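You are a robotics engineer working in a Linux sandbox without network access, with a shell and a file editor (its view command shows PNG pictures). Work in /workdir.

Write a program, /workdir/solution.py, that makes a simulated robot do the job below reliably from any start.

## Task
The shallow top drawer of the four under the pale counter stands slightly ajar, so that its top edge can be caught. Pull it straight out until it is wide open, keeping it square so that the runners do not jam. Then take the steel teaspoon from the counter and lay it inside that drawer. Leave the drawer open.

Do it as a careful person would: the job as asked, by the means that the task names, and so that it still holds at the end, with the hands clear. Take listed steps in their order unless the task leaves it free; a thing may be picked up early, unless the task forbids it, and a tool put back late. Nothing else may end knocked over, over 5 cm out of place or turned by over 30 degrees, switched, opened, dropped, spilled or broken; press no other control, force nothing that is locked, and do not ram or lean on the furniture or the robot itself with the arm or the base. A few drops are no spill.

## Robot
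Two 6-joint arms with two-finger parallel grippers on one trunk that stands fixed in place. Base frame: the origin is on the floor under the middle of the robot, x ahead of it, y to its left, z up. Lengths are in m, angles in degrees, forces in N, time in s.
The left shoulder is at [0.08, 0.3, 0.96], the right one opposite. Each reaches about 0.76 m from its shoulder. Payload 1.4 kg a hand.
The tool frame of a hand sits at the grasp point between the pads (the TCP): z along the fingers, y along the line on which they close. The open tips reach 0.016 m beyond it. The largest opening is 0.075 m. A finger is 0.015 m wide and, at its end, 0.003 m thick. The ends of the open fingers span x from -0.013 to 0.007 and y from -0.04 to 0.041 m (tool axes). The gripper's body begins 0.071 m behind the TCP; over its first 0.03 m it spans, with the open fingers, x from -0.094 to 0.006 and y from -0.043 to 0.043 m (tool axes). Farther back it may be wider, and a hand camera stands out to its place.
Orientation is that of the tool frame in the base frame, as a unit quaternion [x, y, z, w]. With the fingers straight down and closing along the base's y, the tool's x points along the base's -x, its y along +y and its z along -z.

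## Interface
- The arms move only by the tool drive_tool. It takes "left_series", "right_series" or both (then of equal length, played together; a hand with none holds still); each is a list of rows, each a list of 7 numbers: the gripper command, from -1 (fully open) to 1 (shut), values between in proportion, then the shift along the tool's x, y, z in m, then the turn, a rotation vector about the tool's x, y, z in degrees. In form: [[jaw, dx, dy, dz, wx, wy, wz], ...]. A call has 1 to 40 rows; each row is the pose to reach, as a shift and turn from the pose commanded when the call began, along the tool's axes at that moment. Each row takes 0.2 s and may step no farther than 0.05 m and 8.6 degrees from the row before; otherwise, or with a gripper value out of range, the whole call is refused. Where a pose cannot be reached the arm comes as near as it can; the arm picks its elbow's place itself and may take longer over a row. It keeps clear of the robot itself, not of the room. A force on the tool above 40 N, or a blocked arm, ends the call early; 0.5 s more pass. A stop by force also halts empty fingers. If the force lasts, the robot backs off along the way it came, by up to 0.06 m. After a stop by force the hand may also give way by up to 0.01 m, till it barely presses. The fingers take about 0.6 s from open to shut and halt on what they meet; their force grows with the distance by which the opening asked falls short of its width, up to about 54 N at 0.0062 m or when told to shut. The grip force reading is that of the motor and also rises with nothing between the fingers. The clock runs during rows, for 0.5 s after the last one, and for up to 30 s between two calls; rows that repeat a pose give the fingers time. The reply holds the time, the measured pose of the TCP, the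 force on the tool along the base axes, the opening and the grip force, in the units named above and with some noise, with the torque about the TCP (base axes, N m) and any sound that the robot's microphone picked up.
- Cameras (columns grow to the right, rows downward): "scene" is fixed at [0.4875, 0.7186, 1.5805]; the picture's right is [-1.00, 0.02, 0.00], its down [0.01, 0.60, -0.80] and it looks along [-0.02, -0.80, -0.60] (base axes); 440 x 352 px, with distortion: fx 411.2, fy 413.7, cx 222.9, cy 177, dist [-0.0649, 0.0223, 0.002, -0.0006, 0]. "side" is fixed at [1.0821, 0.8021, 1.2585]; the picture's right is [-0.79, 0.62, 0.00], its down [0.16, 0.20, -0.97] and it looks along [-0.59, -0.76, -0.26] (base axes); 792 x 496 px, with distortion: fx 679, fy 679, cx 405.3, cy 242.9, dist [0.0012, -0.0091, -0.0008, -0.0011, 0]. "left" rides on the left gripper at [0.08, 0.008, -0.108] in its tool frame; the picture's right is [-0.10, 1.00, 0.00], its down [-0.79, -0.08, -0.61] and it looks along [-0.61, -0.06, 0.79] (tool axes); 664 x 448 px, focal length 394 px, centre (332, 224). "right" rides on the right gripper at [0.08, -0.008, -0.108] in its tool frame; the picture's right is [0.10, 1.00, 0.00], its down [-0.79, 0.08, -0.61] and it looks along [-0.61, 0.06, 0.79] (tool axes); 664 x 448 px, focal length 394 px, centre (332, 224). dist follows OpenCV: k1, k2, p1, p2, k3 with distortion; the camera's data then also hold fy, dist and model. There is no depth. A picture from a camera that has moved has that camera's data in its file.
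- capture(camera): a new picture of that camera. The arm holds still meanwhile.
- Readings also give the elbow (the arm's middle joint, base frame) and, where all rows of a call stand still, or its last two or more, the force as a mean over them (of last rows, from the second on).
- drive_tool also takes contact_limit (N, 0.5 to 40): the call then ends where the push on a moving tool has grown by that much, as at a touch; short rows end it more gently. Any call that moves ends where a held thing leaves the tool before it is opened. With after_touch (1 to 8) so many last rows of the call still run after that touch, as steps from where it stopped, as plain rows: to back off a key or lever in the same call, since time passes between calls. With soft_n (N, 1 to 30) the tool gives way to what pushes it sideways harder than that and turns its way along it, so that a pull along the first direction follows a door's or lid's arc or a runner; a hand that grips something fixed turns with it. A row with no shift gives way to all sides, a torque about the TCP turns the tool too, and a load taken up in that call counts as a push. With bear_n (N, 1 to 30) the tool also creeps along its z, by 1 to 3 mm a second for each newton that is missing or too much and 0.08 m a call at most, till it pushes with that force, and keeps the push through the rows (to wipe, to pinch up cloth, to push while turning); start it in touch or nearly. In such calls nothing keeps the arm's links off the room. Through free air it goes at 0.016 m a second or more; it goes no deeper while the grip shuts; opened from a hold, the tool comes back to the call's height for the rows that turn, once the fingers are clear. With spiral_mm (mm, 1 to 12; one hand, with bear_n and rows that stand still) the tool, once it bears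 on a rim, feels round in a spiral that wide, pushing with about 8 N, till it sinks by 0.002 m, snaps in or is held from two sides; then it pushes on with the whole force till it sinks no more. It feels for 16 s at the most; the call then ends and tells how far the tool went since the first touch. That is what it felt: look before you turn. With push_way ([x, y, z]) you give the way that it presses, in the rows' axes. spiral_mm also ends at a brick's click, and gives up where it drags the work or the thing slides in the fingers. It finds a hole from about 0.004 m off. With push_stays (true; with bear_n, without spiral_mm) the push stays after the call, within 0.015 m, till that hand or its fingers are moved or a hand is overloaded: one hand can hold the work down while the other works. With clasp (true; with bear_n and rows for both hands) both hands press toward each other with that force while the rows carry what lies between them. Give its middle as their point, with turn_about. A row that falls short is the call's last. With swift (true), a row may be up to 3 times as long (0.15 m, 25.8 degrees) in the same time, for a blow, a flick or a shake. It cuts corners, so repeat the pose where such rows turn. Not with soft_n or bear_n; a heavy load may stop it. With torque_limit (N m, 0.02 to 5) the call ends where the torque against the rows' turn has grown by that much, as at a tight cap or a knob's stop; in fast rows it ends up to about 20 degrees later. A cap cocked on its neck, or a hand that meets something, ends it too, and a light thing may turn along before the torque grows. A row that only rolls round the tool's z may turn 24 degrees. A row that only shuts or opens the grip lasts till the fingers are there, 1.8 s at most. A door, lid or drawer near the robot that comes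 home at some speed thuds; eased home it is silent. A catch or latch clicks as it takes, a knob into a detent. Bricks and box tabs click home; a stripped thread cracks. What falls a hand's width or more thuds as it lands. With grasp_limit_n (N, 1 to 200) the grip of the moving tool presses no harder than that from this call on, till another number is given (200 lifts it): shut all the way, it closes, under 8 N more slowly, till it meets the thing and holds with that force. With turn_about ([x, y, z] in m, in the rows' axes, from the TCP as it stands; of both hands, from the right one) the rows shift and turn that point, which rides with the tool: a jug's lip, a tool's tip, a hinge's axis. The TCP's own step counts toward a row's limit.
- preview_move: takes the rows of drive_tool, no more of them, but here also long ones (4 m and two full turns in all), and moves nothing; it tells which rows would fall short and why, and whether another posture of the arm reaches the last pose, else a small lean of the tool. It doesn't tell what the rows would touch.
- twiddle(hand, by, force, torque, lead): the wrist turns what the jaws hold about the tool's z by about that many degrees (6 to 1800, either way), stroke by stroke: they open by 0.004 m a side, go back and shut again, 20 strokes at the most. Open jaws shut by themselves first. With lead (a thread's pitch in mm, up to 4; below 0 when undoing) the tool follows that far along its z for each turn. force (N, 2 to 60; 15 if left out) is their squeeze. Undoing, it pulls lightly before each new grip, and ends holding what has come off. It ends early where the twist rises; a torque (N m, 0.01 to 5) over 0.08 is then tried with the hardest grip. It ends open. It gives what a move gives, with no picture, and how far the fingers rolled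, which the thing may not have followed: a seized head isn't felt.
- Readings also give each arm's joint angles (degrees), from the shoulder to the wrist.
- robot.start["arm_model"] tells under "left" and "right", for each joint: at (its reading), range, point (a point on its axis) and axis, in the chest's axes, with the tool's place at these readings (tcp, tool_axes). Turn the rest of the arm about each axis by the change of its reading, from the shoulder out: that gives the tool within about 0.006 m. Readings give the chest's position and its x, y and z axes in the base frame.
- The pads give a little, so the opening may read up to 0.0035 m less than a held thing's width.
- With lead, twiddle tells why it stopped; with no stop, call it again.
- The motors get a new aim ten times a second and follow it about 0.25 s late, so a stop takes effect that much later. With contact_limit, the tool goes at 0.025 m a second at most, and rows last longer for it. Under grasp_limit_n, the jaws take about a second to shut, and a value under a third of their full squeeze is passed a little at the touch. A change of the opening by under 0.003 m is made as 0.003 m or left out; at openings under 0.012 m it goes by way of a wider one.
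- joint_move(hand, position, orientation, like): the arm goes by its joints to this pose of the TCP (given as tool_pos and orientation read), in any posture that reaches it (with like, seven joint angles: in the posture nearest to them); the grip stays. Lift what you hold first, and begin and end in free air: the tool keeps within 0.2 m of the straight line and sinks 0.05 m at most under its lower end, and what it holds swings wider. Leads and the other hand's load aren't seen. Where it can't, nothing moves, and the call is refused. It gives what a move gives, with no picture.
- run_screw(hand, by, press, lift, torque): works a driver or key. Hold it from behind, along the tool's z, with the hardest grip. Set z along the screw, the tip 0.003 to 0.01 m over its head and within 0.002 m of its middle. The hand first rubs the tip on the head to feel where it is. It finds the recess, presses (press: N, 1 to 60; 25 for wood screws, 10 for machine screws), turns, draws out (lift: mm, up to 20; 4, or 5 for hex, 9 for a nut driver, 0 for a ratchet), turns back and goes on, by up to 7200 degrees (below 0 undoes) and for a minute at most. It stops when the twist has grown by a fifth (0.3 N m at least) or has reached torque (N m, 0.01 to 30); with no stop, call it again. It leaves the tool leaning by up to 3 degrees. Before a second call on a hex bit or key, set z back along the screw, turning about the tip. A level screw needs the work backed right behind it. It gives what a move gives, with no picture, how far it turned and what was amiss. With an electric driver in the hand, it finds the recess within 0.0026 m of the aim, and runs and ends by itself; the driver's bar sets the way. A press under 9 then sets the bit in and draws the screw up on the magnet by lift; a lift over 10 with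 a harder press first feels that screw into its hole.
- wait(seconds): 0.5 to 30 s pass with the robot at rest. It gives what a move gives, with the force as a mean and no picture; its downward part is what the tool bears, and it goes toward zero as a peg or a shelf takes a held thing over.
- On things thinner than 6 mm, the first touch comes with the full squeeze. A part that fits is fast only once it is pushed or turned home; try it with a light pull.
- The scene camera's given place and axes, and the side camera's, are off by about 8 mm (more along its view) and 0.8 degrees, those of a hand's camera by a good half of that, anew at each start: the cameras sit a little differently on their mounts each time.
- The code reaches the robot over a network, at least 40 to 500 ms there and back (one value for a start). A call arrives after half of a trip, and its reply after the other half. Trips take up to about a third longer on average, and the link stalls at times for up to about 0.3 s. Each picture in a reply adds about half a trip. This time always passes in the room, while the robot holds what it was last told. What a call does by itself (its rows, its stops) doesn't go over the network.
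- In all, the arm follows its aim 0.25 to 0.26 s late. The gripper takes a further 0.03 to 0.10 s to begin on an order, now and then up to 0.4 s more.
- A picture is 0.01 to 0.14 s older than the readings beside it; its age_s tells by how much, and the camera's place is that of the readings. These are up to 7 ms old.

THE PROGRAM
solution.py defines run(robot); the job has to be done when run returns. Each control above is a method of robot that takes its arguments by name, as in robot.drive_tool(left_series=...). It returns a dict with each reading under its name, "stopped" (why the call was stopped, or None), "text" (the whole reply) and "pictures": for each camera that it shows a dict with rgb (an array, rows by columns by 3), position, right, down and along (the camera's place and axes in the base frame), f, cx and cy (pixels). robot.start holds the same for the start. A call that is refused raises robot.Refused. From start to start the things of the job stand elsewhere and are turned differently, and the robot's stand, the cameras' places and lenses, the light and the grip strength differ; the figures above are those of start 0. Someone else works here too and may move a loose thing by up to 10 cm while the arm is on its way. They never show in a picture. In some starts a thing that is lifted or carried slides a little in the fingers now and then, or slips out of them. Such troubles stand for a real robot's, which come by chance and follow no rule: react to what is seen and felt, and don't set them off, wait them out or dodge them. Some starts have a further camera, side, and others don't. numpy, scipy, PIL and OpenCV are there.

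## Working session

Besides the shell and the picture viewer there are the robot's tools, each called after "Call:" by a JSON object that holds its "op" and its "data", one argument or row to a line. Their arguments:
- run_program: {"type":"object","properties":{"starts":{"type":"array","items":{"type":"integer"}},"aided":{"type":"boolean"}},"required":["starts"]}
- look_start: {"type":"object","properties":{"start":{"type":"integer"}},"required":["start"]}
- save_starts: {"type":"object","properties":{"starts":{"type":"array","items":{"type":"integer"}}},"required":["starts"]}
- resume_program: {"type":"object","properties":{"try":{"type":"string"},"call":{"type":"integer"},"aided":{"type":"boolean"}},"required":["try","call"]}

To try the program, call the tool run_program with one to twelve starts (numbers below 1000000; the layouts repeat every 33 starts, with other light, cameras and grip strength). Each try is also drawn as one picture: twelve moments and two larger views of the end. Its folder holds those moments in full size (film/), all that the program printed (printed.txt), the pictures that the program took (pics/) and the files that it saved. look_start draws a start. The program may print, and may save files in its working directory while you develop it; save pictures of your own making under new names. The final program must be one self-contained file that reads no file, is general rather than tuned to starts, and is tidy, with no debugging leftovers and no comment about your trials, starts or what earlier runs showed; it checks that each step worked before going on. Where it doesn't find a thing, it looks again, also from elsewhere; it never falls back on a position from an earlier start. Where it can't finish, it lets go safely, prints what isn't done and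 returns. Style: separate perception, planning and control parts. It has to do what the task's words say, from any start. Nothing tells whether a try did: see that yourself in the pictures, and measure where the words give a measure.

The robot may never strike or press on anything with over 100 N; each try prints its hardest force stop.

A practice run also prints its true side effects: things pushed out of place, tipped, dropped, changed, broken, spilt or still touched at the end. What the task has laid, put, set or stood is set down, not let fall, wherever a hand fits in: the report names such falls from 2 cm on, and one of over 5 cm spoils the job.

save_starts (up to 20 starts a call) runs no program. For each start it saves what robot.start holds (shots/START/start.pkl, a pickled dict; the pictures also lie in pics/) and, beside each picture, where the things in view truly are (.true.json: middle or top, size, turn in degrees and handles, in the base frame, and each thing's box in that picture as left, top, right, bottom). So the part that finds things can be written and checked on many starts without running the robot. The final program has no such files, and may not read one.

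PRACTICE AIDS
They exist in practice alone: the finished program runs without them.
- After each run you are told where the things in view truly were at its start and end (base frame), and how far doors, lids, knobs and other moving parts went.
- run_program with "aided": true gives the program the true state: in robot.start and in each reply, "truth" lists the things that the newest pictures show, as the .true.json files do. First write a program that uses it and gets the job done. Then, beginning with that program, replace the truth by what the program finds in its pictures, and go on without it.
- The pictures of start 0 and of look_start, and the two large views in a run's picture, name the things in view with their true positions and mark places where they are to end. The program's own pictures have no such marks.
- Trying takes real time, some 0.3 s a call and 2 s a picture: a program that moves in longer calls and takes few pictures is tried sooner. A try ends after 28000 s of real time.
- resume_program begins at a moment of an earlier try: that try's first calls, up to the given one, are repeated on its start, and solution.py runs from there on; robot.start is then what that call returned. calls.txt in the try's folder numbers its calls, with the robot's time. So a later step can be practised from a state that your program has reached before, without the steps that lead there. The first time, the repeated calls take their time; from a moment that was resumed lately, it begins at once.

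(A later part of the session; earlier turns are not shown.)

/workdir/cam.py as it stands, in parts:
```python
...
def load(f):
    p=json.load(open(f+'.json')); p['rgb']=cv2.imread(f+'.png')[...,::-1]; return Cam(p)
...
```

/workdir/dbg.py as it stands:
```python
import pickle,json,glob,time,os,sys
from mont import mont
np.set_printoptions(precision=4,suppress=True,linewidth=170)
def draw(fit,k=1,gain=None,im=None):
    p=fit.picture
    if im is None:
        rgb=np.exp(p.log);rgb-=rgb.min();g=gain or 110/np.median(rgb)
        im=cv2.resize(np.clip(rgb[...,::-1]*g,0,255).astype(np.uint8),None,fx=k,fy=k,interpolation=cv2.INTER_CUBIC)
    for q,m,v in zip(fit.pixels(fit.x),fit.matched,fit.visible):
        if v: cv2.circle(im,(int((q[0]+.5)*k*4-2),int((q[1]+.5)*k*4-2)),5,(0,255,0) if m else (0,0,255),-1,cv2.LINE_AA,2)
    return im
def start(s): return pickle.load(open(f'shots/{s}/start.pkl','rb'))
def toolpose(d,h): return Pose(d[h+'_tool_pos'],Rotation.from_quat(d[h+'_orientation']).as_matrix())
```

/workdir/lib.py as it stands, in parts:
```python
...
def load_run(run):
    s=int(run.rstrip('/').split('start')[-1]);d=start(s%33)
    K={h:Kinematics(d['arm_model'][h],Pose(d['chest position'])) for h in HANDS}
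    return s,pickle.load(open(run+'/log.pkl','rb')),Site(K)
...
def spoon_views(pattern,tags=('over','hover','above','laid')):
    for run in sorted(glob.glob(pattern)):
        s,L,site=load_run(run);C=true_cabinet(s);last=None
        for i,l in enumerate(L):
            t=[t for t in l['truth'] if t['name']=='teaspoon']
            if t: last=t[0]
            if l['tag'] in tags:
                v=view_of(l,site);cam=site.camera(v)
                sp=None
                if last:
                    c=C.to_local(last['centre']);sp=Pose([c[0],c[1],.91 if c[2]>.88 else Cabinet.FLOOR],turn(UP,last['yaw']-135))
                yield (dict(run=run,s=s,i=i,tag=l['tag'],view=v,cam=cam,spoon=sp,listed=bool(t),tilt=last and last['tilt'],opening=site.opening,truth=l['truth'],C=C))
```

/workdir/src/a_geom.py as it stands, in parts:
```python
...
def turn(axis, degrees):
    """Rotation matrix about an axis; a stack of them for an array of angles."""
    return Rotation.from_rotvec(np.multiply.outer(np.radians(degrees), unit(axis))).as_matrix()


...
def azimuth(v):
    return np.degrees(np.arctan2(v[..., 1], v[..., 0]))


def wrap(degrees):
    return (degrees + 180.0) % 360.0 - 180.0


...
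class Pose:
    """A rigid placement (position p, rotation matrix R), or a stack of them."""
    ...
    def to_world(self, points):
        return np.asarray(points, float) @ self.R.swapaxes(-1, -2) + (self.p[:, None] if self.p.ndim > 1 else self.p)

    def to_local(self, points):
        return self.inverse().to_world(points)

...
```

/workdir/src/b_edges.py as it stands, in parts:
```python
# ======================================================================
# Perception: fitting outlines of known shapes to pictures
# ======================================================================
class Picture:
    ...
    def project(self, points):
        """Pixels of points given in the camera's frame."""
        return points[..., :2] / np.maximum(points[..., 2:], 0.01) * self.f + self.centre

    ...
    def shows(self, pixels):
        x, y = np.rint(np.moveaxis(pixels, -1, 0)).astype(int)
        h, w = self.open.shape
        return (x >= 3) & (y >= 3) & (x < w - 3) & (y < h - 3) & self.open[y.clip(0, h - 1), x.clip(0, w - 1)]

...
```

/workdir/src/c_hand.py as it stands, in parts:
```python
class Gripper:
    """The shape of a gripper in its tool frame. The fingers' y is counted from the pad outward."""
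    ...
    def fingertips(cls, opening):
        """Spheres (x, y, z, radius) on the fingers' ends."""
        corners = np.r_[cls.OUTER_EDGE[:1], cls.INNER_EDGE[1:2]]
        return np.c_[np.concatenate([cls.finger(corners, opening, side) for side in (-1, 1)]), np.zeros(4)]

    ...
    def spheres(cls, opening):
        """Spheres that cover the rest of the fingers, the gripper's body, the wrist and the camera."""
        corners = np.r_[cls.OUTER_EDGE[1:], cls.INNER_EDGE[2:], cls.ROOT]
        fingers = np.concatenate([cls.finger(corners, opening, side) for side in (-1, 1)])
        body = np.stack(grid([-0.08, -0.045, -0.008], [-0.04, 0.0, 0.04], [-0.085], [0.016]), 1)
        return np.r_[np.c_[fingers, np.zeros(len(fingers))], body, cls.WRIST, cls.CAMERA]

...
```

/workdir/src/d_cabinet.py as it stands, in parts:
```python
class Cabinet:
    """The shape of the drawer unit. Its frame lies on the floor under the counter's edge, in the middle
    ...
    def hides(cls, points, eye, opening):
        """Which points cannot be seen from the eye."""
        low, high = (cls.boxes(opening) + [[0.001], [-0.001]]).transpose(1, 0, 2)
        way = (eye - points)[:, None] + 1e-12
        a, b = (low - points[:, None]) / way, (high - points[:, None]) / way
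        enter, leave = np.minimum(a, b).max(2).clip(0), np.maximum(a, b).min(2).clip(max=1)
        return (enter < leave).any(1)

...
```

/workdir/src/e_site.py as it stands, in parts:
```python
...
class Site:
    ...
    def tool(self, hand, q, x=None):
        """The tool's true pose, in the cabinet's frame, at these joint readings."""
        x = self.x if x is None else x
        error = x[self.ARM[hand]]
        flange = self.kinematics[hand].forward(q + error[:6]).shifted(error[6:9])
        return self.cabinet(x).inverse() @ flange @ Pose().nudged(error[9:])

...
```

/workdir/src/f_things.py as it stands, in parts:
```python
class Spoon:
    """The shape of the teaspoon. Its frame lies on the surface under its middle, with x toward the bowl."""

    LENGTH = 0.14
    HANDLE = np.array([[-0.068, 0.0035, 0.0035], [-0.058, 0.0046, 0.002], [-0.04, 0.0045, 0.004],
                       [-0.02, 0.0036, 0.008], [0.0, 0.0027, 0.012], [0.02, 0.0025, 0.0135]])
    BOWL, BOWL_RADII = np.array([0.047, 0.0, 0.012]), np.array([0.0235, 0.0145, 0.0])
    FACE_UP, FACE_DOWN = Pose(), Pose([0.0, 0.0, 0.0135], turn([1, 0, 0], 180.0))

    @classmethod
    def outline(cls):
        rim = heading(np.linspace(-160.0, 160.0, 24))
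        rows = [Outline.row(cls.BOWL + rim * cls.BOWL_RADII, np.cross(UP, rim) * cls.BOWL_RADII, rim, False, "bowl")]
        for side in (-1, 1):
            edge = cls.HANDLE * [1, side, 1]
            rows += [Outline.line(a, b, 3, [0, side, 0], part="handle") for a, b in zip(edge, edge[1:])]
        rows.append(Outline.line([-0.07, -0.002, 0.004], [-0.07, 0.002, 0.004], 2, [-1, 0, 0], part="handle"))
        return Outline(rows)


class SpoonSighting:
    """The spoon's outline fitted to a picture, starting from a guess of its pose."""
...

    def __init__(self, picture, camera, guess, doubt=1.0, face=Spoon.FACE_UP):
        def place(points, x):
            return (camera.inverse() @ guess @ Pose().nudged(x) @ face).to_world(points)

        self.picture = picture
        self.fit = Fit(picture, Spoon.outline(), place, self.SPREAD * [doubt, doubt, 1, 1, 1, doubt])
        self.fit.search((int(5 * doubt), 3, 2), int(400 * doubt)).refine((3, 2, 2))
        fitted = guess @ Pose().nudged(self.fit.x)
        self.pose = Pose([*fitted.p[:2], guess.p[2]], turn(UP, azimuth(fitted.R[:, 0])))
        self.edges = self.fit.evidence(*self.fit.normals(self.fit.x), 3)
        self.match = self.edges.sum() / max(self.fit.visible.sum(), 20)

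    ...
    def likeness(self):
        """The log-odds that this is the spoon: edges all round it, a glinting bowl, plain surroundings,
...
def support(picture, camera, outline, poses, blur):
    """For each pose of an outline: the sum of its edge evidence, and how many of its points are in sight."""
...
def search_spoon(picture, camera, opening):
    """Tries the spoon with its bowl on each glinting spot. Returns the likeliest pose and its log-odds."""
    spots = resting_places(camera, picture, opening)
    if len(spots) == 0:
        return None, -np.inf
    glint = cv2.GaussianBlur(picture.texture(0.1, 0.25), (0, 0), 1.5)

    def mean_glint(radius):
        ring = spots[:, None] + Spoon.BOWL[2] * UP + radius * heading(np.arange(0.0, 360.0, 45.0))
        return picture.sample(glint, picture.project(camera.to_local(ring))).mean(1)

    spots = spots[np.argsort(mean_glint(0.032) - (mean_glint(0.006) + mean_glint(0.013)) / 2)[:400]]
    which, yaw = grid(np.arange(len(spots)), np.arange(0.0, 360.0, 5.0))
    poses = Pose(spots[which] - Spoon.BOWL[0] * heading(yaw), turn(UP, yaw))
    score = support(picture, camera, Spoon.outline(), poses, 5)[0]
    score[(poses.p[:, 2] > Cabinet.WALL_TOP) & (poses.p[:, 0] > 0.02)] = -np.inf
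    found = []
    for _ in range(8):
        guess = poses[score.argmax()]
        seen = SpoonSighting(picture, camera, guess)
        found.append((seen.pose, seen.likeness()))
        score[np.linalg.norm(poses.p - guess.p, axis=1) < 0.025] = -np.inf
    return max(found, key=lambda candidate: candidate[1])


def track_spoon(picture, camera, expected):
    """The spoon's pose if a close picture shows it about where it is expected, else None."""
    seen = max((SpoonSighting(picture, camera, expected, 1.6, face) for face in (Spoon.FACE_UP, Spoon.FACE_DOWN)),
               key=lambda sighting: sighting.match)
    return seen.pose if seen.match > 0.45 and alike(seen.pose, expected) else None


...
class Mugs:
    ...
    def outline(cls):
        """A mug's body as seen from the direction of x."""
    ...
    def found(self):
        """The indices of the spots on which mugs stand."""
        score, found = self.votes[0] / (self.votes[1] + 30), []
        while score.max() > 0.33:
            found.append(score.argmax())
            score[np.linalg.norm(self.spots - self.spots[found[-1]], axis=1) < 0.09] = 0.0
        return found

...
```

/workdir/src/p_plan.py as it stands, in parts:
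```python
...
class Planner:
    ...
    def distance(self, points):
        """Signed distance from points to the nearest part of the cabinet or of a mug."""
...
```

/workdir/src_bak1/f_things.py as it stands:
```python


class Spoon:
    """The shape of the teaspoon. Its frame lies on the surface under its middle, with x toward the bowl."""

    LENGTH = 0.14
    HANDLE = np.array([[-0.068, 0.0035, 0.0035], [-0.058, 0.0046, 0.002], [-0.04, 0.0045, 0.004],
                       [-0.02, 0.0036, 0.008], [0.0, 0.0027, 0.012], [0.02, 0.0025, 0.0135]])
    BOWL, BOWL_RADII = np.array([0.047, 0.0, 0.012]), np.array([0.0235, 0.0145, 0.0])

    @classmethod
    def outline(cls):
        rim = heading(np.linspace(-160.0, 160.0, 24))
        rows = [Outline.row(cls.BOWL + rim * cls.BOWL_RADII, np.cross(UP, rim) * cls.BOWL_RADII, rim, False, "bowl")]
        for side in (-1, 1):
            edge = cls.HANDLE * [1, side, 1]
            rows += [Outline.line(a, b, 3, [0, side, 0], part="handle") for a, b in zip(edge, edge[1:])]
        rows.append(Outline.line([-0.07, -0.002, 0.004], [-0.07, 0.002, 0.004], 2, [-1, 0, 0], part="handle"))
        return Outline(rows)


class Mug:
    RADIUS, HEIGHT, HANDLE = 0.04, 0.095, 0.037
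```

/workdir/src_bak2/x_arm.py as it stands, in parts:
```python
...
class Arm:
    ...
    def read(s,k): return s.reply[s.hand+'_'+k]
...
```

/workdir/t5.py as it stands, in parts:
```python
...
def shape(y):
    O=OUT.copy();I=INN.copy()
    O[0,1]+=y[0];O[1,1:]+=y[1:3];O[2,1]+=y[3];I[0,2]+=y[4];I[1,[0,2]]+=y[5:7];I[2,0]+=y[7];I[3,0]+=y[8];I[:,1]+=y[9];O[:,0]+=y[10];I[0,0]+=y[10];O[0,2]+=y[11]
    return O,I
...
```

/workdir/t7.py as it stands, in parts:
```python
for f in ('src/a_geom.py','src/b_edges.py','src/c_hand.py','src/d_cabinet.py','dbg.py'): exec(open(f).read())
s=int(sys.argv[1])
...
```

View /workdir/v/a.png

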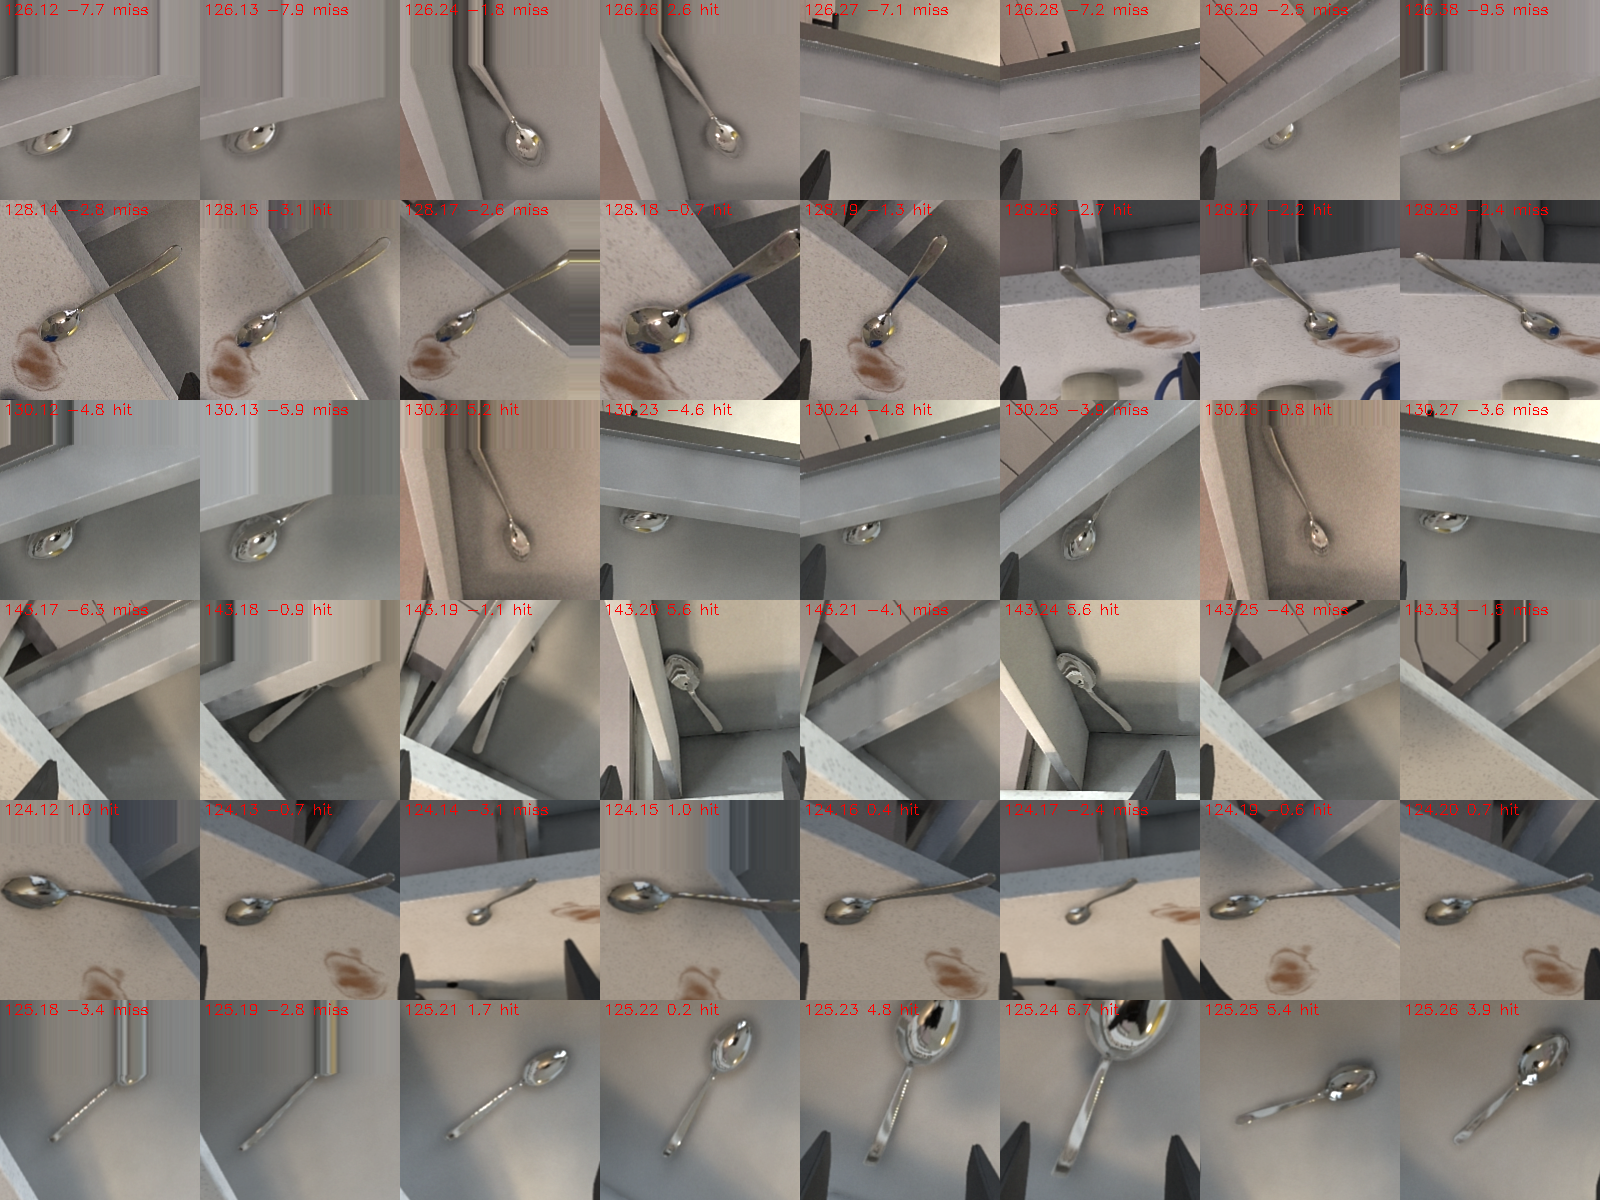

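```bash
cd /workdir && for s in 127 140 143; do echo == $s; grep -B3 -A1 "passed its limit" runs/013_start$s/printed.txt | grep -v "^##\|^!\|^pinch\|^approach\|^find" | cut -c1-230; done; grep -A1 "take that pose" runs/013_start129/printed.txt | cut -c1-420 | head -3;  grep -B6 "take that pose" runs/013_start129/printed.txt | cut -c1-150 | head -8; ls runs/013_start127/film
```

```text
== 127
search_spoon 17 (0.013,0.134,0.77,42) 2.2 
  l t 132.5 n 5 at [0.0453 0.1524 0.8048] q [39. 75. 34. 28. 96.  1.] F [-25.4, 21.2, 10.3] op 0.049 0.1  
  l t 133.8 n 4 at [0.0495 0.1544 0.8058] q [39. 75. 33. 30. 96.  0.] F [4.5, -3.1, 0.9] op 0.0499 0.0 stopped in row 4 (left hand): the force on the tool passed its limit at 51 N (the readings are from after the stop); the comman
--
search_spoon 25 (-0.056,0.146,0.77,75) 1.7 
  l t 199.3 n 5 at [0.0427 0.1497 0.7989] q [39. 73. 39. 23. 97.  2.] F [-13.8, 12.3, 6.6] op 0.0493 0.1  
  l t 200.6 n 3 at [0.0479 0.1529 0.7972] q [39. 73. 39. 25. 96.  1.] F [-1.3, 1.9, 0.6] op 0.0499 0.0 stopped in row 3 (left hand): the force on the tool passed its limit at 40 N (the readings are from after the stop); the comman
--
  l t 236.1 n 6 at [0.0428 0.1504 0.7858] q [39. 74. 41. 20. 97.  2.] F [-20.5, 15.9, 5.7] op 0.0496 0.1  
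  l t 237.2 n 2 at [0.0434 0.1512 0.7861] q [39. 74. 39. 22. 98.  2.] F [-21.3, 18.5, 9.9] op 0.0493 0.2  
  l t 238.5 n 2 at [0.0469 0.1525 0.7871] q [39. 74. 39. 24. 97.  1.] F [1.9, -0.3, 1.2] op 0.0499 0.0 stopped in row 2 (left hand): the force on the tool passed its limit at 42 N (the readings are from after the stop); the comman
--
DROP at [0.036 0.155 0.943]
--
== 140
  l t 126.3 n 5 at [0.0684 0.1499 0.8008] q [ 27.  72.  35.  49.  64. -37.] F [-18.1, 12.8, 6.8] op 0.049 0.2  
  l t 127.6 n 3 at [0.0677 0.1506 0.7996] q [ 27.  72.  35.  49.  64. -37.] F [-22.0, 15.9, 11.8] op 0.0486 0.0  
  l t 128.9 n 3 at [0.0684 0.1513 0.7999] q [ 27.  74.  31.  52.  64. -37.] F [-23.5, 20.2, 18.0] op 0.048 0.1  
  l t 129.7 n 1 at [0.0728 0.1522 0.7914] q [ 27.  75.  31.  53.  64. -37.] F [8.6, -3.7, -0.3] op 0.0411 0.1 stopped in row 1 (left hand): the force on the tool passed its limit at 40 N (the readings are from after the stop); the
  l t 131.3 n 4 at [0.0658 0.1474 0.8181] q [ 27.  68.  40.  46.  64. -37.] F [2.8, -0.5, -0.7] op 0.0 30.6  
--
== 143
search_spoon 89 (-0.026,-0.003,0.77,65) -8.6 
  r t 630.2 n 6 at [0.0348 0.2469 0.8216] q [ 22.  50.  74.  37. 130.  31.] F [-26.1, -4.9, 21.5] op 0.0512 8.6  
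  r t 631.8 n 6 at [0.0354 0.2537 0.8259] q [ 22.  50.  73.  40. 133.  31.] F [0.8, 1.2, 0.5] op 0.0496 0.0 stopped in row 5 (right hand): the force on the tool passed its limit at 40 N (the readings are from after the stop); the 
--
  r t 159.0 n 1 at [0.2248 0.1475 0.7883] q [ 41.  68.  45.  48. 120.  62.] F [-0.3, 0.0, 0.5] op 0.03 0.1  {'right hand out of reach, approached as far as the arm can': "row 1 (row 1: the arm can't take that pose from this posture; short by 0.0 m and 3.0 degrees)"}
## ! carry 159.0  {'right hand out of reach, approached as far as the arm can': "row 1 (row 1: the arm can't take that pose from
## carry 20 True [0.22 0.15 0.77 -160 35 0]
## pinch 20 True 0.0051
  r t 152.5 n 21 at [0.2221 0.1496 0.8382] q [ 41.  64.  41.  55. 121.  61.] F [2.5, 0.9, 1.1] op 0.0051 50.9  
  r t 153.6 n 2 at [0.2249 0.1523 0.8051] q [ 41.  67.  43.  52. 121.  62.] F [-8.7, -8.4, -0.2] op 0.0051 50.4  
  r t 155.1 n 4 at [0.2247 0.1482 0.7908] q [ 41.  68.  45.  49. 121.  62.] F [5.0, 4.8, 1.4] op 0.0051 50.2  
  r t 156.1 n 2 at [0.2242 0.149  0.7867] q [ 41.  67.  47.  47. 121.  62.] F [-7.5, -7.4, 5.6] op 0.0055 51.6  
  r t 157.1 n 1 at [0.2261 0.1489 0.7866] q [ 41.  68.  46.  48. 120.  62.] F [-7.3, -7.6, 2.6] op 0.0055 49.8  
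  r t 159.0 n 1 at [0.2248 0.1475 0.7883] q [ 41.  68.  45.  48. 120.  62.] F [-0.3, 0.0, 0.5] op 0.03 0.1  {'right hand out of reach, approached as f
## ! carry 159.0  {'right hand out of reach, approached as far as the arm can': "row 1 (row 1: the arm can't take that pose from
00_0s.png
01_20s.png
02_42s.png
03_65s.png
04_86s.png
05_103s.png
06_125s.png
07_153s.png
08_183s.png
09_223s.png
10_266s.png
11_309s.png
```

```bash
cd /workdir && cat > t38.py <<'E'
exec(open('lib.py').read())
for run,i,h,qs in [('013_start127',17,'left',[([39,75,34,28,96,1],[0.0453,0.1524,0.8048])]),('013_start127',25,'left',[([39,73,39,23,97,2],[0.0427,0.1497,0.7989])]),('013_start127',29,'left',[([39,74,39,22,98,2],[0.0434,0.1512,0.7861])]),('013_start140',17,'left',[([27,72,35,49,64,-37],[0.0684,0.1499,0.8008])]),('013_start143',89,'right',[([22,50,74,37,130,31],[0.0348,0.2469,0.8216])])]:
    s,L,site=load_run('runs/'+run);site.x=L[i]['x'];P=Planner(site)
    for q,p in qs:
        T=Pose(p,site.tool(h,np.array(q,float)).R);S=np.r_[Gripper.spheres(.05),Gripper.fingertips(.05)]
        d=P.distance(T.to_world(S[:,:3]))-S[:,3];k=np.argsort(d)[:3]
        print(run,[(S[j].round(3).tolist(),round(d[j],4)) for j in k])
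        y=np.linspace(0,.35,71)
        for z in (Cabinet.TOP,Cabinet.SLAB_BOTTOM):
            e=T.to_local(np.c_[0*y+Cabinet.EDGE,y,0*y+z]);print('   edge in tool',[e[np.abs(e[:,1]-v).argmin()].round(3).tolist() for v in(-.045,0,.045)])
E
python t38.py; python - <<'E'
import cv2,numpy as np
a=[cv2.imread(f'/workdir/runs/013_start{s}') for s in('127/film/06_125s.png','140/film/06_131s.png') ]
import glob;print(glob.glob('/workdir/runs/013_start140/film/*'),a[0].shape)
E
```

```text
013_start127 [([0.006, -0.027, 0.015, 0.0], np.float64(0.0194)), ([0.006, 0.027, 0.015, 0.0], np.float64(0.0198)), ([-0.08, -0.04, -0.085, 0.016], np.float64(0.0204))]
   edge in tool [[-0.097, -0.047, -0.053], [-0.106, 0.002, -0.044], [-0.114, 0.045, -0.036]]
   edge in tool [[-0.077, -0.047, -0.033], [-0.086, 0.001, -0.024], [-0.094, 0.045, -0.016]]
013_start127 [([0.006, -0.027, 0.015, 0.0], np.float64(0.0139)), ([0.006, 0.027, 0.015, 0.0], np.float64(0.014)), ([-0.08, -0.04, -0.085, 0.016], np.float64(0.0197))]
   edge in tool [[-0.101, -0.045, -0.056], [-0.109, -0.002, -0.047], [-0.119, 0.046, -0.037]]
   edge in tool [[-0.08, -0.045, -0.036], [-0.089, -0.002, -0.027], [-0.098, 0.046, -0.017]]
013_start127 [([0.006, -0.027, 0.015, 0.0], np.float64(0.0008)), ([0.006, 0.027, 0.015, 0.0], np.float64(0.0015)), ([-0.006, -0.025, 0.017, 0.0], np.float64(0.0084))]
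   edge in tool [[-0.111, -0.043, -0.065], [-0.119, 0.0, -0.055], [-0.128, 0.043, -0.045]]
   edge in tool [[-0.09, -0.043, -0.045], [-0.099, -0.0, -0.035], [-0.107, 0.043, -0.025]]
013_start140 [([0.006, 0.027, 0.015, 0.0], np.float64(0.0142)), ([-0.08, 0.04, -0.085, 0.016], np.float64(0.0151)), ([0.006, -0.027, 0.015, 0.0], np.float64(0.0155))]
   edge in tool [[-0.143, -0.046, -0.034], [-0.122, 0.002, -0.049], [-0.103, 0.046, -0.063]]
   edge in tool [[-0.127, -0.046, -0.01], [-0.108, -0.002, -0.024], [-0.087, 0.047, -0.04]]
013_start143 [([-0.026, -0.025, -0.009, 0.0], np.float64(0.0036)), ([-0.006, -0.025, 0.017, 0.0], np.float64(0.0099)), ([0.006, 0.027, 0.015, 0.0], np.float64(0.0166))]
   edge in tool [[-0.071, -0.044, -0.045], [-0.097, -0.001, -0.048], [-0.125, 0.045, -0.051]]
   edge in tool [[-0.047, -0.046, -0.023], [-0.076, 0.001, -0.026], [-0.102, 0.043, -0.028]]
['/workdir/runs/013_start140/film/10_205s.png', '/workdir/runs/013_start140/film/04_74s.png', '/workdir/runs/013_start140/film/05_96s.png', '/workdir/runs/013_start140/film/06_111s.png', '/workdir/runs/013_start140/film/08_153s.png', '/workdir/runs/013_start140/film/00_0s.png', '/workdir/runs/013_start140/film/11_241s.png', '/workdir/runs/013_start140/film/03_60s.png', '/workdir/runs/013_start140/film/01_18s.png', '/workdir/runs/013_start140/film/02_34s.png', '/workdir/runs/013_start140/film/09_181s.png', '/workdir/runs/013_start140/film/07_134s.png'] (400, 640, 3)[ WARN:0@0.017] global loadsave.cpp:275 findDecoder imread_('/workdir/runs/013_start140/film/06_131s.png'): can't open/read file: check file path/integrity
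```

View /workdir/start0/pics/000_side.png

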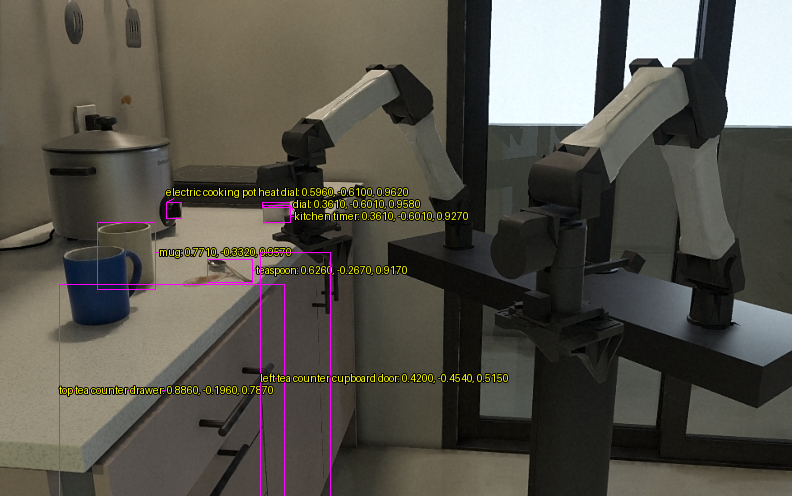

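```bash
cd /workdir && cat > t39.py <<'E'
exec(open('lib.py').read())
ims=[]
for s in range(33):
    d=start(s)
    for cam in('side',):
        if cam not in d['pictures']: continue
        p=d['pictures'][cam];C=Pose(p['position'],np.c_[p['right'],p['down'],p['along']]);T=toolpose(d,'left')
        pr=lambda X:(lambda c:c[...,:2]/c[...,2:]*p['f']+[p['cx'],p['cy']])(C.to_local(T.to_world(X)))
        c=pr(np.array([-.03,0,-.07]));k=4;W=130
        if not(50<c[0]<p['rgb'].shape[1]-50 and 50<c[1]<p['rgb'].shape[0]-50): continue
        im=cv2.getRectSubPix(np.ascontiguousarray(p['rgb'][...,::-1]),(W+40,W+40),tuple(map(float,c)))
        im=cv2.resize(np.uint8(255*(im/255.)**.45),None,fx=3,fy=3,interpolation=cv2.INTER_CUBIC)
        for S in np.r_[Gripper.spheres(.075),Gripper.fingertips(.075)]:
            u=(pr(S[:3])-c+(W+40)/2)*3;r=S[3]*p['f']/C.to_local(T.to_world(S[:3]))[2]*3
            cv2.circle(im,tuple(np.int32(u)),max(2,int(r)),(0,0,255),1)
        e=T.to_local(C.p);cv2.putText(im,f"{s} eye {e.round(2)}",(3,14),0,.5,(0,255,0));ims.append((azimuth(e),im))
print(len(ims),[round(a) for a,_ in ims]);ims=[i for _,i in sorted(ims,key=lambda t:t[0])];ims=[ims[i] for i in np.linspace(0,len(ims)-1,6).astype(int)]
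cv2.imwrite('v/a.png',np.concatenate([np.concatenate(ims[:3],1),np.concatenate(ims[3:],1)]))
E
python t39.py
```

```text
33 [143, 153, 165, 157, 155, 135, 156, 165, 156, 165, 170, 156, 126, 167, 117, 156, 167, 157, 166, 115, 125, 155, 165, 115, 168, 127, 149, 143, 166, 111, 167, 141, 124]
```

View /workdir/v/a.png

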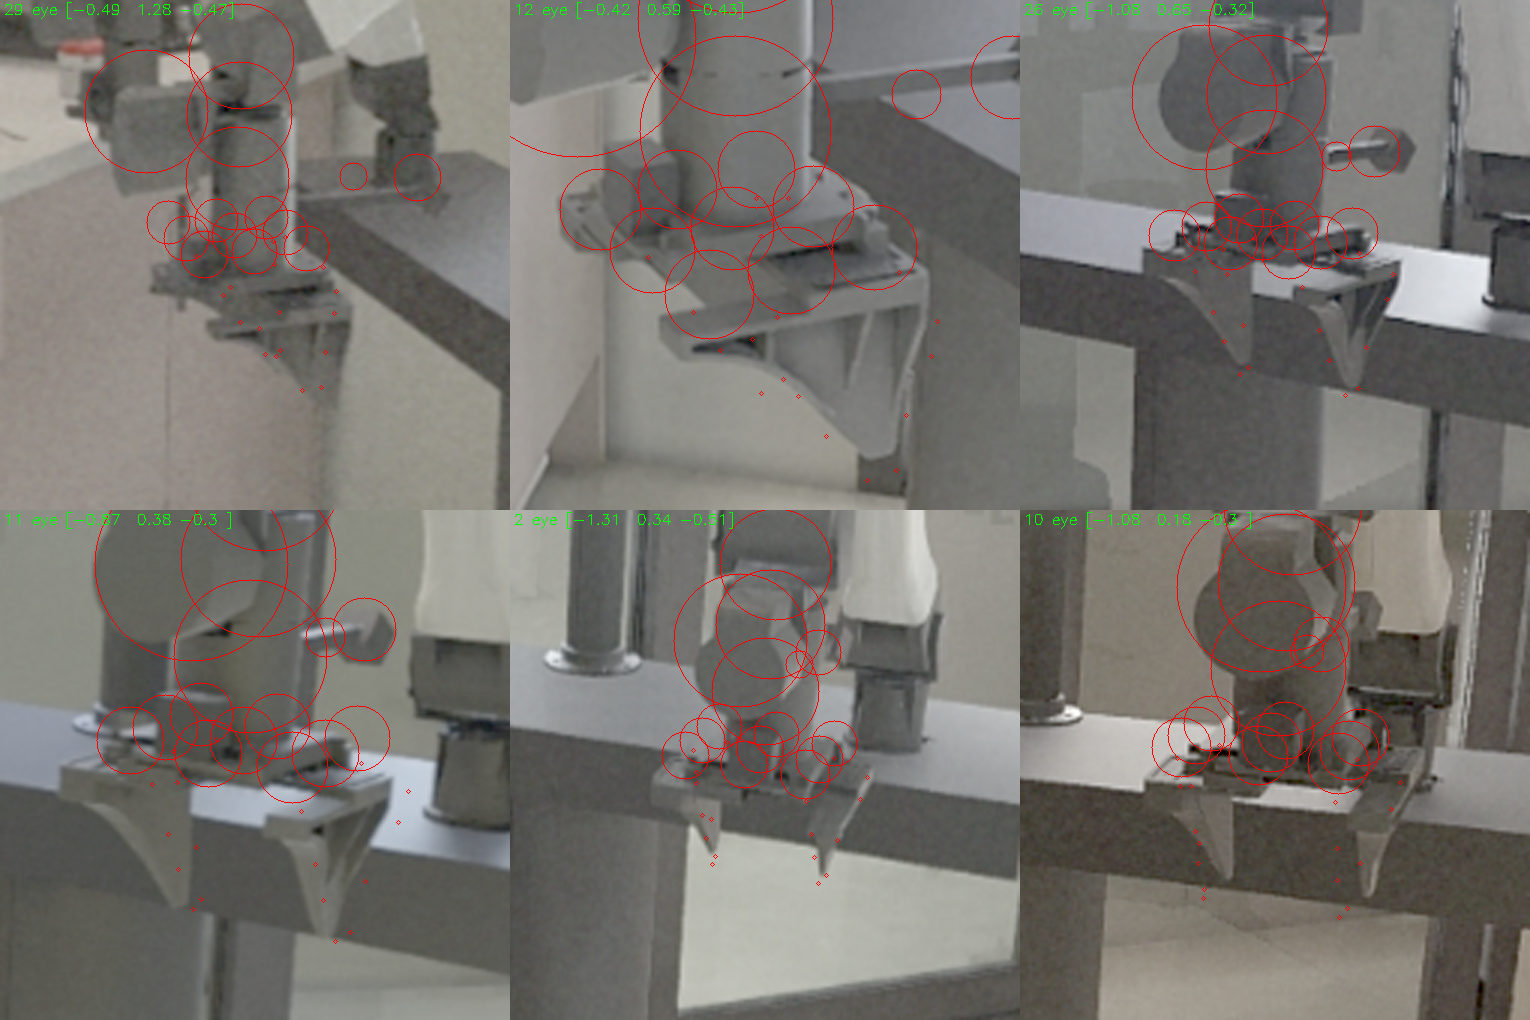

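```bash
cd /workdir && python - <<'E'
def sub(f,a,b):
    s=open(f).read();assert s.count(a)==1,(f,a,s.count(a));open(f,'w').write(s.replace(a,b))
sub('src/c_hand.py','''    RAIL = ''','''    HEEL = np.array([[-0.06, 0.0, -0.045], [-0.093, 0.0, -0.05], [-0.093, 0.018, -0.05], [-0.093, 0.018, -0.065]])
    RAIL = ''')
sub('src/c_hand.py','cls.INNER_EDGE[2:], cls.ROOT]','cls.INNER_EDGE[2:], cls.ROOT, cls.HEEL]')
E
python t38.py | grep -v edge
cat > t40.py <<'E'
exec(open('lib.py').read())
SpoonSighting.SPREAD=np.array([0.004, 0.004, 0.003, 0.05, 0.08, 0.04])
for d in spoon_views('runs/013_start12[458]',('sight_spoon','approach')):
    if d['listed'] and d['tilt']>170 and d['i']<30:
        r=[SpoonSighting(d['view'].picture,d['cam'],d['spoon'],1.6,f) for f in(Spoon.FACE_UP,Spoon.FACE_DOWN)]
        print(d['s'],d['i'],[round(x.match,2) for x in r],[round(x.likeness(),1) for x in r],(r[1].fit.x[:3]*1e3).round(1),np.degrees(r[1].fit.x[3:]).round(1))
E
python t40.py
```

```text
013_start127 [([-0.093, -0.043, -0.05, 0.0], np.float64(0.0014)), ([-0.093, -0.025, -0.05, 0.0], np.float64(0.006)), ([-0.093, -0.043, -0.065, 0.0], np.float64(0.0128))]
013_start127 [([-0.093, -0.043, -0.05, 0.0], np.float64(0.0016)), ([-0.093, -0.025, -0.05, 0.0], np.float64(0.0066)), ([-0.093, -0.043, -0.065, 0.0], np.float64(0.012))]
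013_start127 [([0.006, -0.027, 0.015, 0.0], np.float64(0.0008)), ([0.006, 0.027, 0.015, 0.0], np.float64(0.0015)), ([-0.093, -0.043, -0.05, 0.0], np.float64(0.0017))]
013_start140 [([-0.093, 0.043, -0.05, 0.0], np.float64(0.0027)), ([-0.093, 0.043, -0.065, 0.0], np.float64(0.01)), ([-0.093, 0.025, -0.05, 0.0], np.float64(0.0111))]
013_start143 [([-0.026, -0.025, -0.009, 0.0], np.float64(0.0036)), ([-0.093, -0.025, -0.05, 0.0], np.float64(0.0087)), ([-0.006, -0.025, 0.017, 0.0], np.float64(0.0099))]
124 12 [np.float64(0.59), np.float64(0.72)] [np.float64(1.6), np.float64(5.4)] [-1.2  4.4  0.3] [-1.   2.2 -0.6]
124 13 [np.float64(0.53), np.float64(0.76)] [np.float64(-1.5), np.float64(7.0)] [-0.3  2.6  0. ] [-0.6  2.1  0.7]
124 14 [np.float64(0.43), np.float64(0.69)] [np.float64(-5.0), np.float64(4.6)] [5.8 3.1 2.8] [-0.4  2.  -0.4]
124 15 [np.float64(0.56), np.float64(0.68)] [np.float64(0.1), np.float64(4.5)] [-3.2  3.4  0.1] [-1.6  1.8  0.3]
124 16 [np.float64(0.54), np.float64(0.75)] [np.float64(-0.4), np.float64(6.5)] [ 1.4  2.8 -0.4] [-1.4  2.6  0.2]
124 17 [np.float64(0.4), np.float64(0.7)] [np.float64(-5.3), np.float64(5.4)] [5.3 2.5 2.4] [-0.8  2.2 -0.9]
124 18 [np.float64(0.0), np.float64(0.0)] [-inf, -inf] [0. 0. 0.] [0. 0. 0.]
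124 19 [np.float64(0.54), np.float64(0.7)] [np.float64(-2.0), np.float64(4.6)] [0.2 1.2 0.6] [-0.3  2.2 -0.9]
124 20 [np.float64(0.57), np.float64(0.76)] [np.float64(0.3), np.float64(6.4)] [ 1.9  3.1 -0.2] [-0.8  2.8  0.3]
124 21 [np.float64(0.57), np.float64(0.66)] [np.float64(2.9), np.float64(6.6)] [-4.6  1.9 -0.1] [-1.2  2.  -2. ]
124 22 [np.float64(0.49), np.float64(0.63)] [np.float64(2.6), np.float64(5.1)] [-6.9  3.4  1.2] [-2.   1.2 -1.1]
125 18 [np.float64(0.5), np.float64(0.58)] [-inf, -inf] [-2.   0.8  0.2] [0.1 2.3 1.3]
125 19 [np.float64(0.5), np.float64(0.54)] [-inf, -inf] [-3.6  2.6 -0.3] [-0.2  1.1  1.3]
125 20 [np.float64(0.0), np.float64(0.0)] [-inf, -inf] [0. 0. 0.] [0. 0. 0.]
125 21 [np.float64(0.61), np.float64(0.66)] [np.float64(3.6), np.float64(5.5)] [ 1.6 -0.1 -0.6] [-0.1 -0.1  4. ]
125 22 [np.float64(0.52), np.float64(0.55)] [np.float64(4.1), np.float64(4.7)] [ 2.6  0.8 -0.7] [0.5 0.4 2.8]
125 23 [np.float64(0.6), np.float64(0.61)] [np.float64(3.9), np.float64(5.2)] [-0.3  1.  -0.5] [-0.4  1.7  1.6]
125 24 [np.float64(0.57), np.float64(0.63)] [np.float64(5.3), np.float64(6.6)] [-6.   2.5 -0.7] [0.2 0.9 1.2]
128 14 [np.float64(0.43), np.float64(0.61)] [np.float64(-3.3), np.float64(2.9)] [3.  2.1 0.1] [-1.6  2.9  0. ]
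128 15 [np.float64(0.42), np.float64(0.6)] [np.float64(-3.2), np.float64(2.8)] [3.2 3.  0.2] [-0.6  3.3  0. ]
128 16 [np.float64(0.0), np.float64(0.0)] [-inf, -inf] [0. 0. 0.] [0. 0. 0.]
128 17 [np.float64(0.41), np.float64(0.66)] [np.float64(-5.3), np.float64(3.1)] [1.9 1.7 0.4] [-0.4  1.8 -0.3]
128 18 [np.float64(0.56), np.float64(0.72)] [np.float64(1.6), np.float64(6.3)] [0.4 2.7 0.4] [0.5 2.5 1. ]
128 19 [np.float64(0.56), np.float64(0.74)] [np.float64(1.5), np.float64(6.3)] [2.9 1.5 0.3] [0.1 2.8 0.4]
128 20 [np.float64(0.0), np.float64(0.0)] [-inf, -inf] [0. 0. 0.] [0. 0. 0.]
128 21 [np.float64(0.0), np.float64(0.0)] [-inf, -inf] [0. 0. 0.] [0. 0. 0.]
128 22 [np.float64(0.0), np.float64(0.0)] [-inf, -inf] [0. 0. 0.] [0. 0. 0.]
128 23 [np.float64(0.0), np.float64(0.0)] [-inf, -inf] [0. 0. 0.] [0. 0. 0.]
128 24 [np.float64(0.0), np.float64(0.0)] [-inf, -inf] [0. 0. 0.] [0. 0. 0.]
128 25 [np.float64(0.0), np.float64(0.0)] [-inf, -inf] [0. 0. 0.] [0. 0. 0.]
128 26 [np.float64(0.45), np.float64(0.76)] [np.float64(-4.1), np.float64(5.3)] [ 7.8 -0.2  2.3] [0.5 1.4 1.1]
128 27 [np.float64(0.52), np.float64(0.69)] [np.float64(-1.8), np.float64(4.2)] [ 6.8 -2.5  2.5] [ 0.4 -0.5  2.2]
128 28 [np.float64(0.44), np.float64(0.69)] [np.float64(-6.2), np.float64(2.6)] [ 6.1 -1.8  2.6] [0.  1.6 2. ]
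128 29 [np.float64(0.64), np.float64(0.55)] [-inf, -inf] [1.6 0.  0.3] [ 0.5 -0.5  1.8]
```

```bash
cd /workdir && python - <<'E'
def sub(f,a,b):
    s=open(f).read();assert s.count(a)==1,(f,a,s.count(a));open(f,'w').write(s.replace(a,b))
sub('src/f_things.py','''    FACE_UP, FACE_DOWN = Pose(), Pose([0.0, 0.0, 0.0135], turn([1, 0, 0], 180.0))
''','''    FACE_UP, FACE_DOWN = Pose(), Pose([0.0, 0.0, 0.0135], turn([0, 1, 0], 2.3) @ turn([1, 0, 0], 180.0))
    FACES = (FACE_UP, FACE_DOWN)
''')
sub('src/f_things.py','guess, doubt=1.0, face=Spoon.FACE_UP):','guess, face, doubt=1.0):')
sub('src/f_things.py','''    score = support(picture, camera, Spoon.outline(), poses, 5)[0]
''','''    score = np.max([support(picture, camera, Spoon.outline(), poses @ face, 5)[0] for face in Spoon.FACES], 0)
''')
sub('src/f_things.py','''        seen = SpoonSighting(picture, camera, guess)
        found.append((seen.pose, seen.likeness()))
''','''        found += [SpoonSighting(picture, camera, guess, face) for face in Spoon.FACES]
''')
sub('src/f_things.py','''    return max(found, key=lambda candidate: candidate[1])
''','''    seen = max(found, key=SpoonSighting.likeness)
    return seen.pose, seen.likeness()
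''')
sub('src/f_things.py','''    seen = max((SpoonSighting(picture, camera, expected, 1.6, face) for face in (Spoon.FACE_UP, Spoon.FACE_DOWN)),
               key=lambda sighting: sighting.match)
''','''    seen = max((SpoonSighting(picture, camera, expected, face, 1.6) for face in Spoon.FACES), key=lambda s: s.match)
''')
E
cat > t41.py <<'E'
exec(open('lib.py').read())
out=[]
for pat in eval(sys.argv[1]):
  for d in spoon_views(pat,('sight_spoon','approach')):
    if d['i']>60: continue
    pic,cam=d['view'].picture,d['cam'];p,o=search_spoon(pic,cam,d['opening']);sp=d['spoon']
    vis=0
    if sp is not None and d['listed']:
        pts=sp.to_world(Spoon.outline().points);vis=(pic.shows(pic.project(cam.to_local(pts)))&~Cabinet.hides(pts,cam.p,d['opening'])).mean()
    out.append(dict(run=d['run'],i=d['i'],tag=d['tag'],vis=vis,o=o,p=None if p is None else np.r_[p.p,azimuth(p.R[:,0])],t=None if sp is None else np.r_[sp.p,azimuth(sp.R[:,0])],tilt=d['tilt']))
pickle.dump(out,open(sys.argv[2],'wb'))
E
export OMP_NUM_THREADS=1; (timeout 570 python t41.py "['runs/013_start12*']" v/s1.pkl & timeout 570 python t41.py "['runs/013_start1[34]*','runs/011_start1[02]*']" v/s2.pkl; wait)
cat > t42.py <<'E'
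exec(open('lib.py').read())
D=sum((pickle.load(open(f,'rb')) for f in sys.argv[1:]),[])
for d in D: d['hit']=d['p'] is not None and d['t'] is not None and np.linalg.norm(d['p'][:3]-d['t'][:3])<.02 and abs(wrap(d['p'][3]-d['t'][3]))<15
H=[d['o'] for d in D if d['hit']];F=[d for d in D if not d['hit']]
print(len(H),np.percentile(H,[0,2,5,10,25,50]).round(1),len(F),np.percentile([max(d['o'],-20) for d in F],[50,75,90,95,99,100]).round(1))
for d in sorted(F,key=lambda d:-d['o'])[:14]: print('F',d['run'][5:],d['i'],d['tag'][:3],round(d['vis'],2),round(d['o'],1),d['p'].round(3),d['t'] is not None and d['t'].round(3))
for d in D:
    if d['vis']>.8 and(not d['hit'] or d['o']<1): print('M',d['run'][5:],d['i'],d['tag'][:3],round(d['vis'],2),round(d['o'],1),d['hit'],d['t'].round(3),d['tilt'])
E
python t42.py v/s1.pkl v/s2.pkl
```

```text
Traceback (most recent call last):
  File "/workdir/t41.py", line 4, in <module>
    for d in spoon_views(pat,('sight_spoon','approach')):
             ~~~~~~~~~~~^^^^^^^^^^^^^^^^^^^^^^^^^^^^^^^^
  File "<string>", line 20, in spoon_views
  File "<string>", line 13, in load_run
FileNotFoundError: [Errno 2] No such file or directory: 'runs/011_start108/log.pkl'
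Traceback (most recent call last):
  File "/workdir/t42.py", line 2, in <module>
    D=sum((pickle.load(open(f,'rb')) for f in sys.argv[1:]),[])
  File "/workdir/t42.py", line 2, in <genexpr>
    D=sum((pickle.load(open(f,'rb')) for f in sys.argv[1:]),[])
                       ~~~~^^^^^^^^
FileNotFoundError: [Errno 2] No such file or directory: 'v/s2.pkl'
```

```bash
cd /workdir && sed -i "s|    for run in sorted(glob.glob(pattern)):|    for run in sorted(os.path.dirname(f) for f in glob.glob(pattern+'/log.pkl')):|" lib.py; export OMP_NUM_THREADS=1; (timeout 570 python t41.py "['runs/013_start1[34]*']" v/s2.pkl & timeout 570 python t41.py "['runs/011_start*','runs/010_start*']" v/s3.pkl; wait); python t42.py v/s1.pkl v/s2.pkl v/s3.pkl
```

```text
269 [-4.3 -3.5 -0.6  1.   2.9  5.1] 183 [-3.4 -2.3 -0.8 -0.4  2.6  3.8]
F 011_start119 12 app 1.0 3.8 [  -0.071    0.464    0.91  -105.302] [  -0.062    0.483    0.91  -104.   ]
F 013_start127 21 app 1.0 3.4 [-0.06   0.135  0.77  70.109] [ 0.013  0.136  0.77  43.   ]
F 013_start136 15 app 0.95 2.4 [  -0.024    0.295    0.91  -169.202] [  -0.044    0.279    0.91  -172.   ]
F 013_start127 25 app 1.0 1.7 [-0.056  0.146  0.77  74.691] [ 0.013  0.136  0.77  43.   ]
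F 013_start127 17 app 1.0 1.0 [-0.061  0.14   0.77  74.382] [ 0.013  0.136  0.77  43.   ]
F 013_start125 19 sig 0.7 0.9 [   0.057    0.107    0.77  -140.268] [ 0.07   0.105  0.77  22.   ]
F 010_start110 22 sig 0.0 0.5 [ -0.168   0.848   0.91  -83.998] [  0.009   0.26    0.91  132.   ]
F 010_start110 20 sig 0.0 0.4 [ 0.027  0.04   0.77  80.478] [  0.009   0.26    0.91  132.   ]
F 013_start143 22 sig 0.0 0.3 [  0.03    0.053   0.77  -84.849] [-0.011  0.219  0.77  16.   ]
F 013_start143 28 sig 0.0 -0.3 [-0.259  0.258  0.91  56.898] [-0.011  0.219  0.77  16.   ]
F 013_start130 19 sig 0.0 -0.4 [ -0.321   0.555   0.91  -44.645] [   0.109    0.208    0.77  -162.   ]
F 013_start128 44 sig 0.71 -0.4 [-0.073  0.148  0.77  14.463] [   0.003    0.246    0.91  -162.   ]
F 013_start125 17 app 0.86 -0.4 [  -0.06     0.252    0.91  -116.1  ] [  -0.072    0.223    0.91  -117.   ]
F 011_start117 14 app 0.86 -0.5 [  -0.092    0.156    0.91  -104.869] [  -0.086    0.185    0.91  -105.   ]
M 013_start124 14 sig 1.0 -3.1 False [ -0.014   0.296   0.91  144.   ] 176
M 013_start124 17 sig 1.0 -2.4 False [ -0.014   0.296   0.91  144.   ] 176
M 013_start125 8 sig 0.95 -0.6 True [  -0.03     0.168    0.91  -116.   ] 0
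M 013_start125 11 sig 1.0 0.2 True [  -0.072    0.223    0.91  -117.   ] 13
M 013_start125 13 sig 1.0 -2.6 False [  -0.072    0.223    0.91  -117.   ] 13
M 013_start125 14 sig 1.0 0.4 True [  -0.072    0.223    0.91  -117.   ] 13
M 013_start125 15 sig 1.0 0.5 True [  -0.072    0.223    0.91  -117.   ] 13
M 013_start125 16 app 1.0 -0.5 True [  -0.072    0.223    0.91  -117.   ] 13
M 013_start125 17 app 0.86 -0.4 False [  -0.072    0.223    0.91  -117.   ] 13
M 013_start126 40 sig 1.0 0.2 True [   0.114    0.218    0.77  -160.   ] 176
M 013_start127 17 app 1.0 1.0 False [ 0.013  0.136  0.77  43.   ] 0
M 013_start127 21 app 1.0 3.4 False [ 0.013  0.136  0.77  43.   ] 0
M 013_start127 25 app 1.0 1.7 False [ 0.013  0.136  0.77  43.   ] 0
M 013_start130 11 app 0.93 -0.7 True [-0.038  0.227  0.91  79.   ] 0
M 013_start131 11 sig 1.0 -0.0 True [ -0.019   0.281   0.91  -86.   ] 0
M 013_start131 13 app 1.0 -0.1 True [ -0.019   0.281   0.91  -86.   ] 0
M 013_start131 20 app 1.0 -1.0 True [ -0.101   0.296   0.91  -90.   ] 13
M 013_start131 21 app 0.91 -2.4 True [ -0.101   0.296   0.91  -90.   ] 13
M 013_start131 24 app 1.0 -0.2 True [ -0.101   0.296   0.91  -90.   ] 13
M 013_start131 25 app 0.91 -3.3 True [ -0.101   0.296   0.91  -90.   ] 13
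M 013_start132 11 app 0.96 -0.8 True [ -0.061   0.234   0.91  139.   ] 0
M 013_start132 14 app 1.0 -0.8 False [ 0.097  0.2    0.77  -4.   ] 13
M 013_start136 8 sig 0.95 1.0 True [  -0.068    0.264    0.91  -164.   ] 0
M 013_start136 11 app 0.91 -0.3 True [  -0.068    0.264    0.91  -164.   ] 0
M 013_start136 15 app 0.95 2.4 False [  -0.044    0.279    0.91  -172.   ] 149
M 011_start117 14 app 0.86 -0.5 False [  -0.086    0.185    0.91  -105.   ] 18
M 011_start119 12 app 1.0 3.8 False [  -0.062    0.483    0.91  -104.   ] 0
M 011_start120 10 app 1.0 0.8 True [ -0.067   0.139   0.91  119.   ] 0
M 011_start120 11 app 1.0 -1.0 True [ -0.067   0.139   0.91  119.   ] 0
M 010_start100 11 app 0.84 -2.9 False [-0.041  0.16   0.91  70.   ] 0
M 010_start103 13 app 1.0 0.3 True [  -0.063    0.293    0.91  -163.   ] 13
M 010_start110 14 sig 1.0 -2.7 False [  0.009   0.26    0.91  132.   ] 59
M 010_start110 15 sig 1.0 -3.6 False [  0.009   0.26    0.91  132.   ] 59
```

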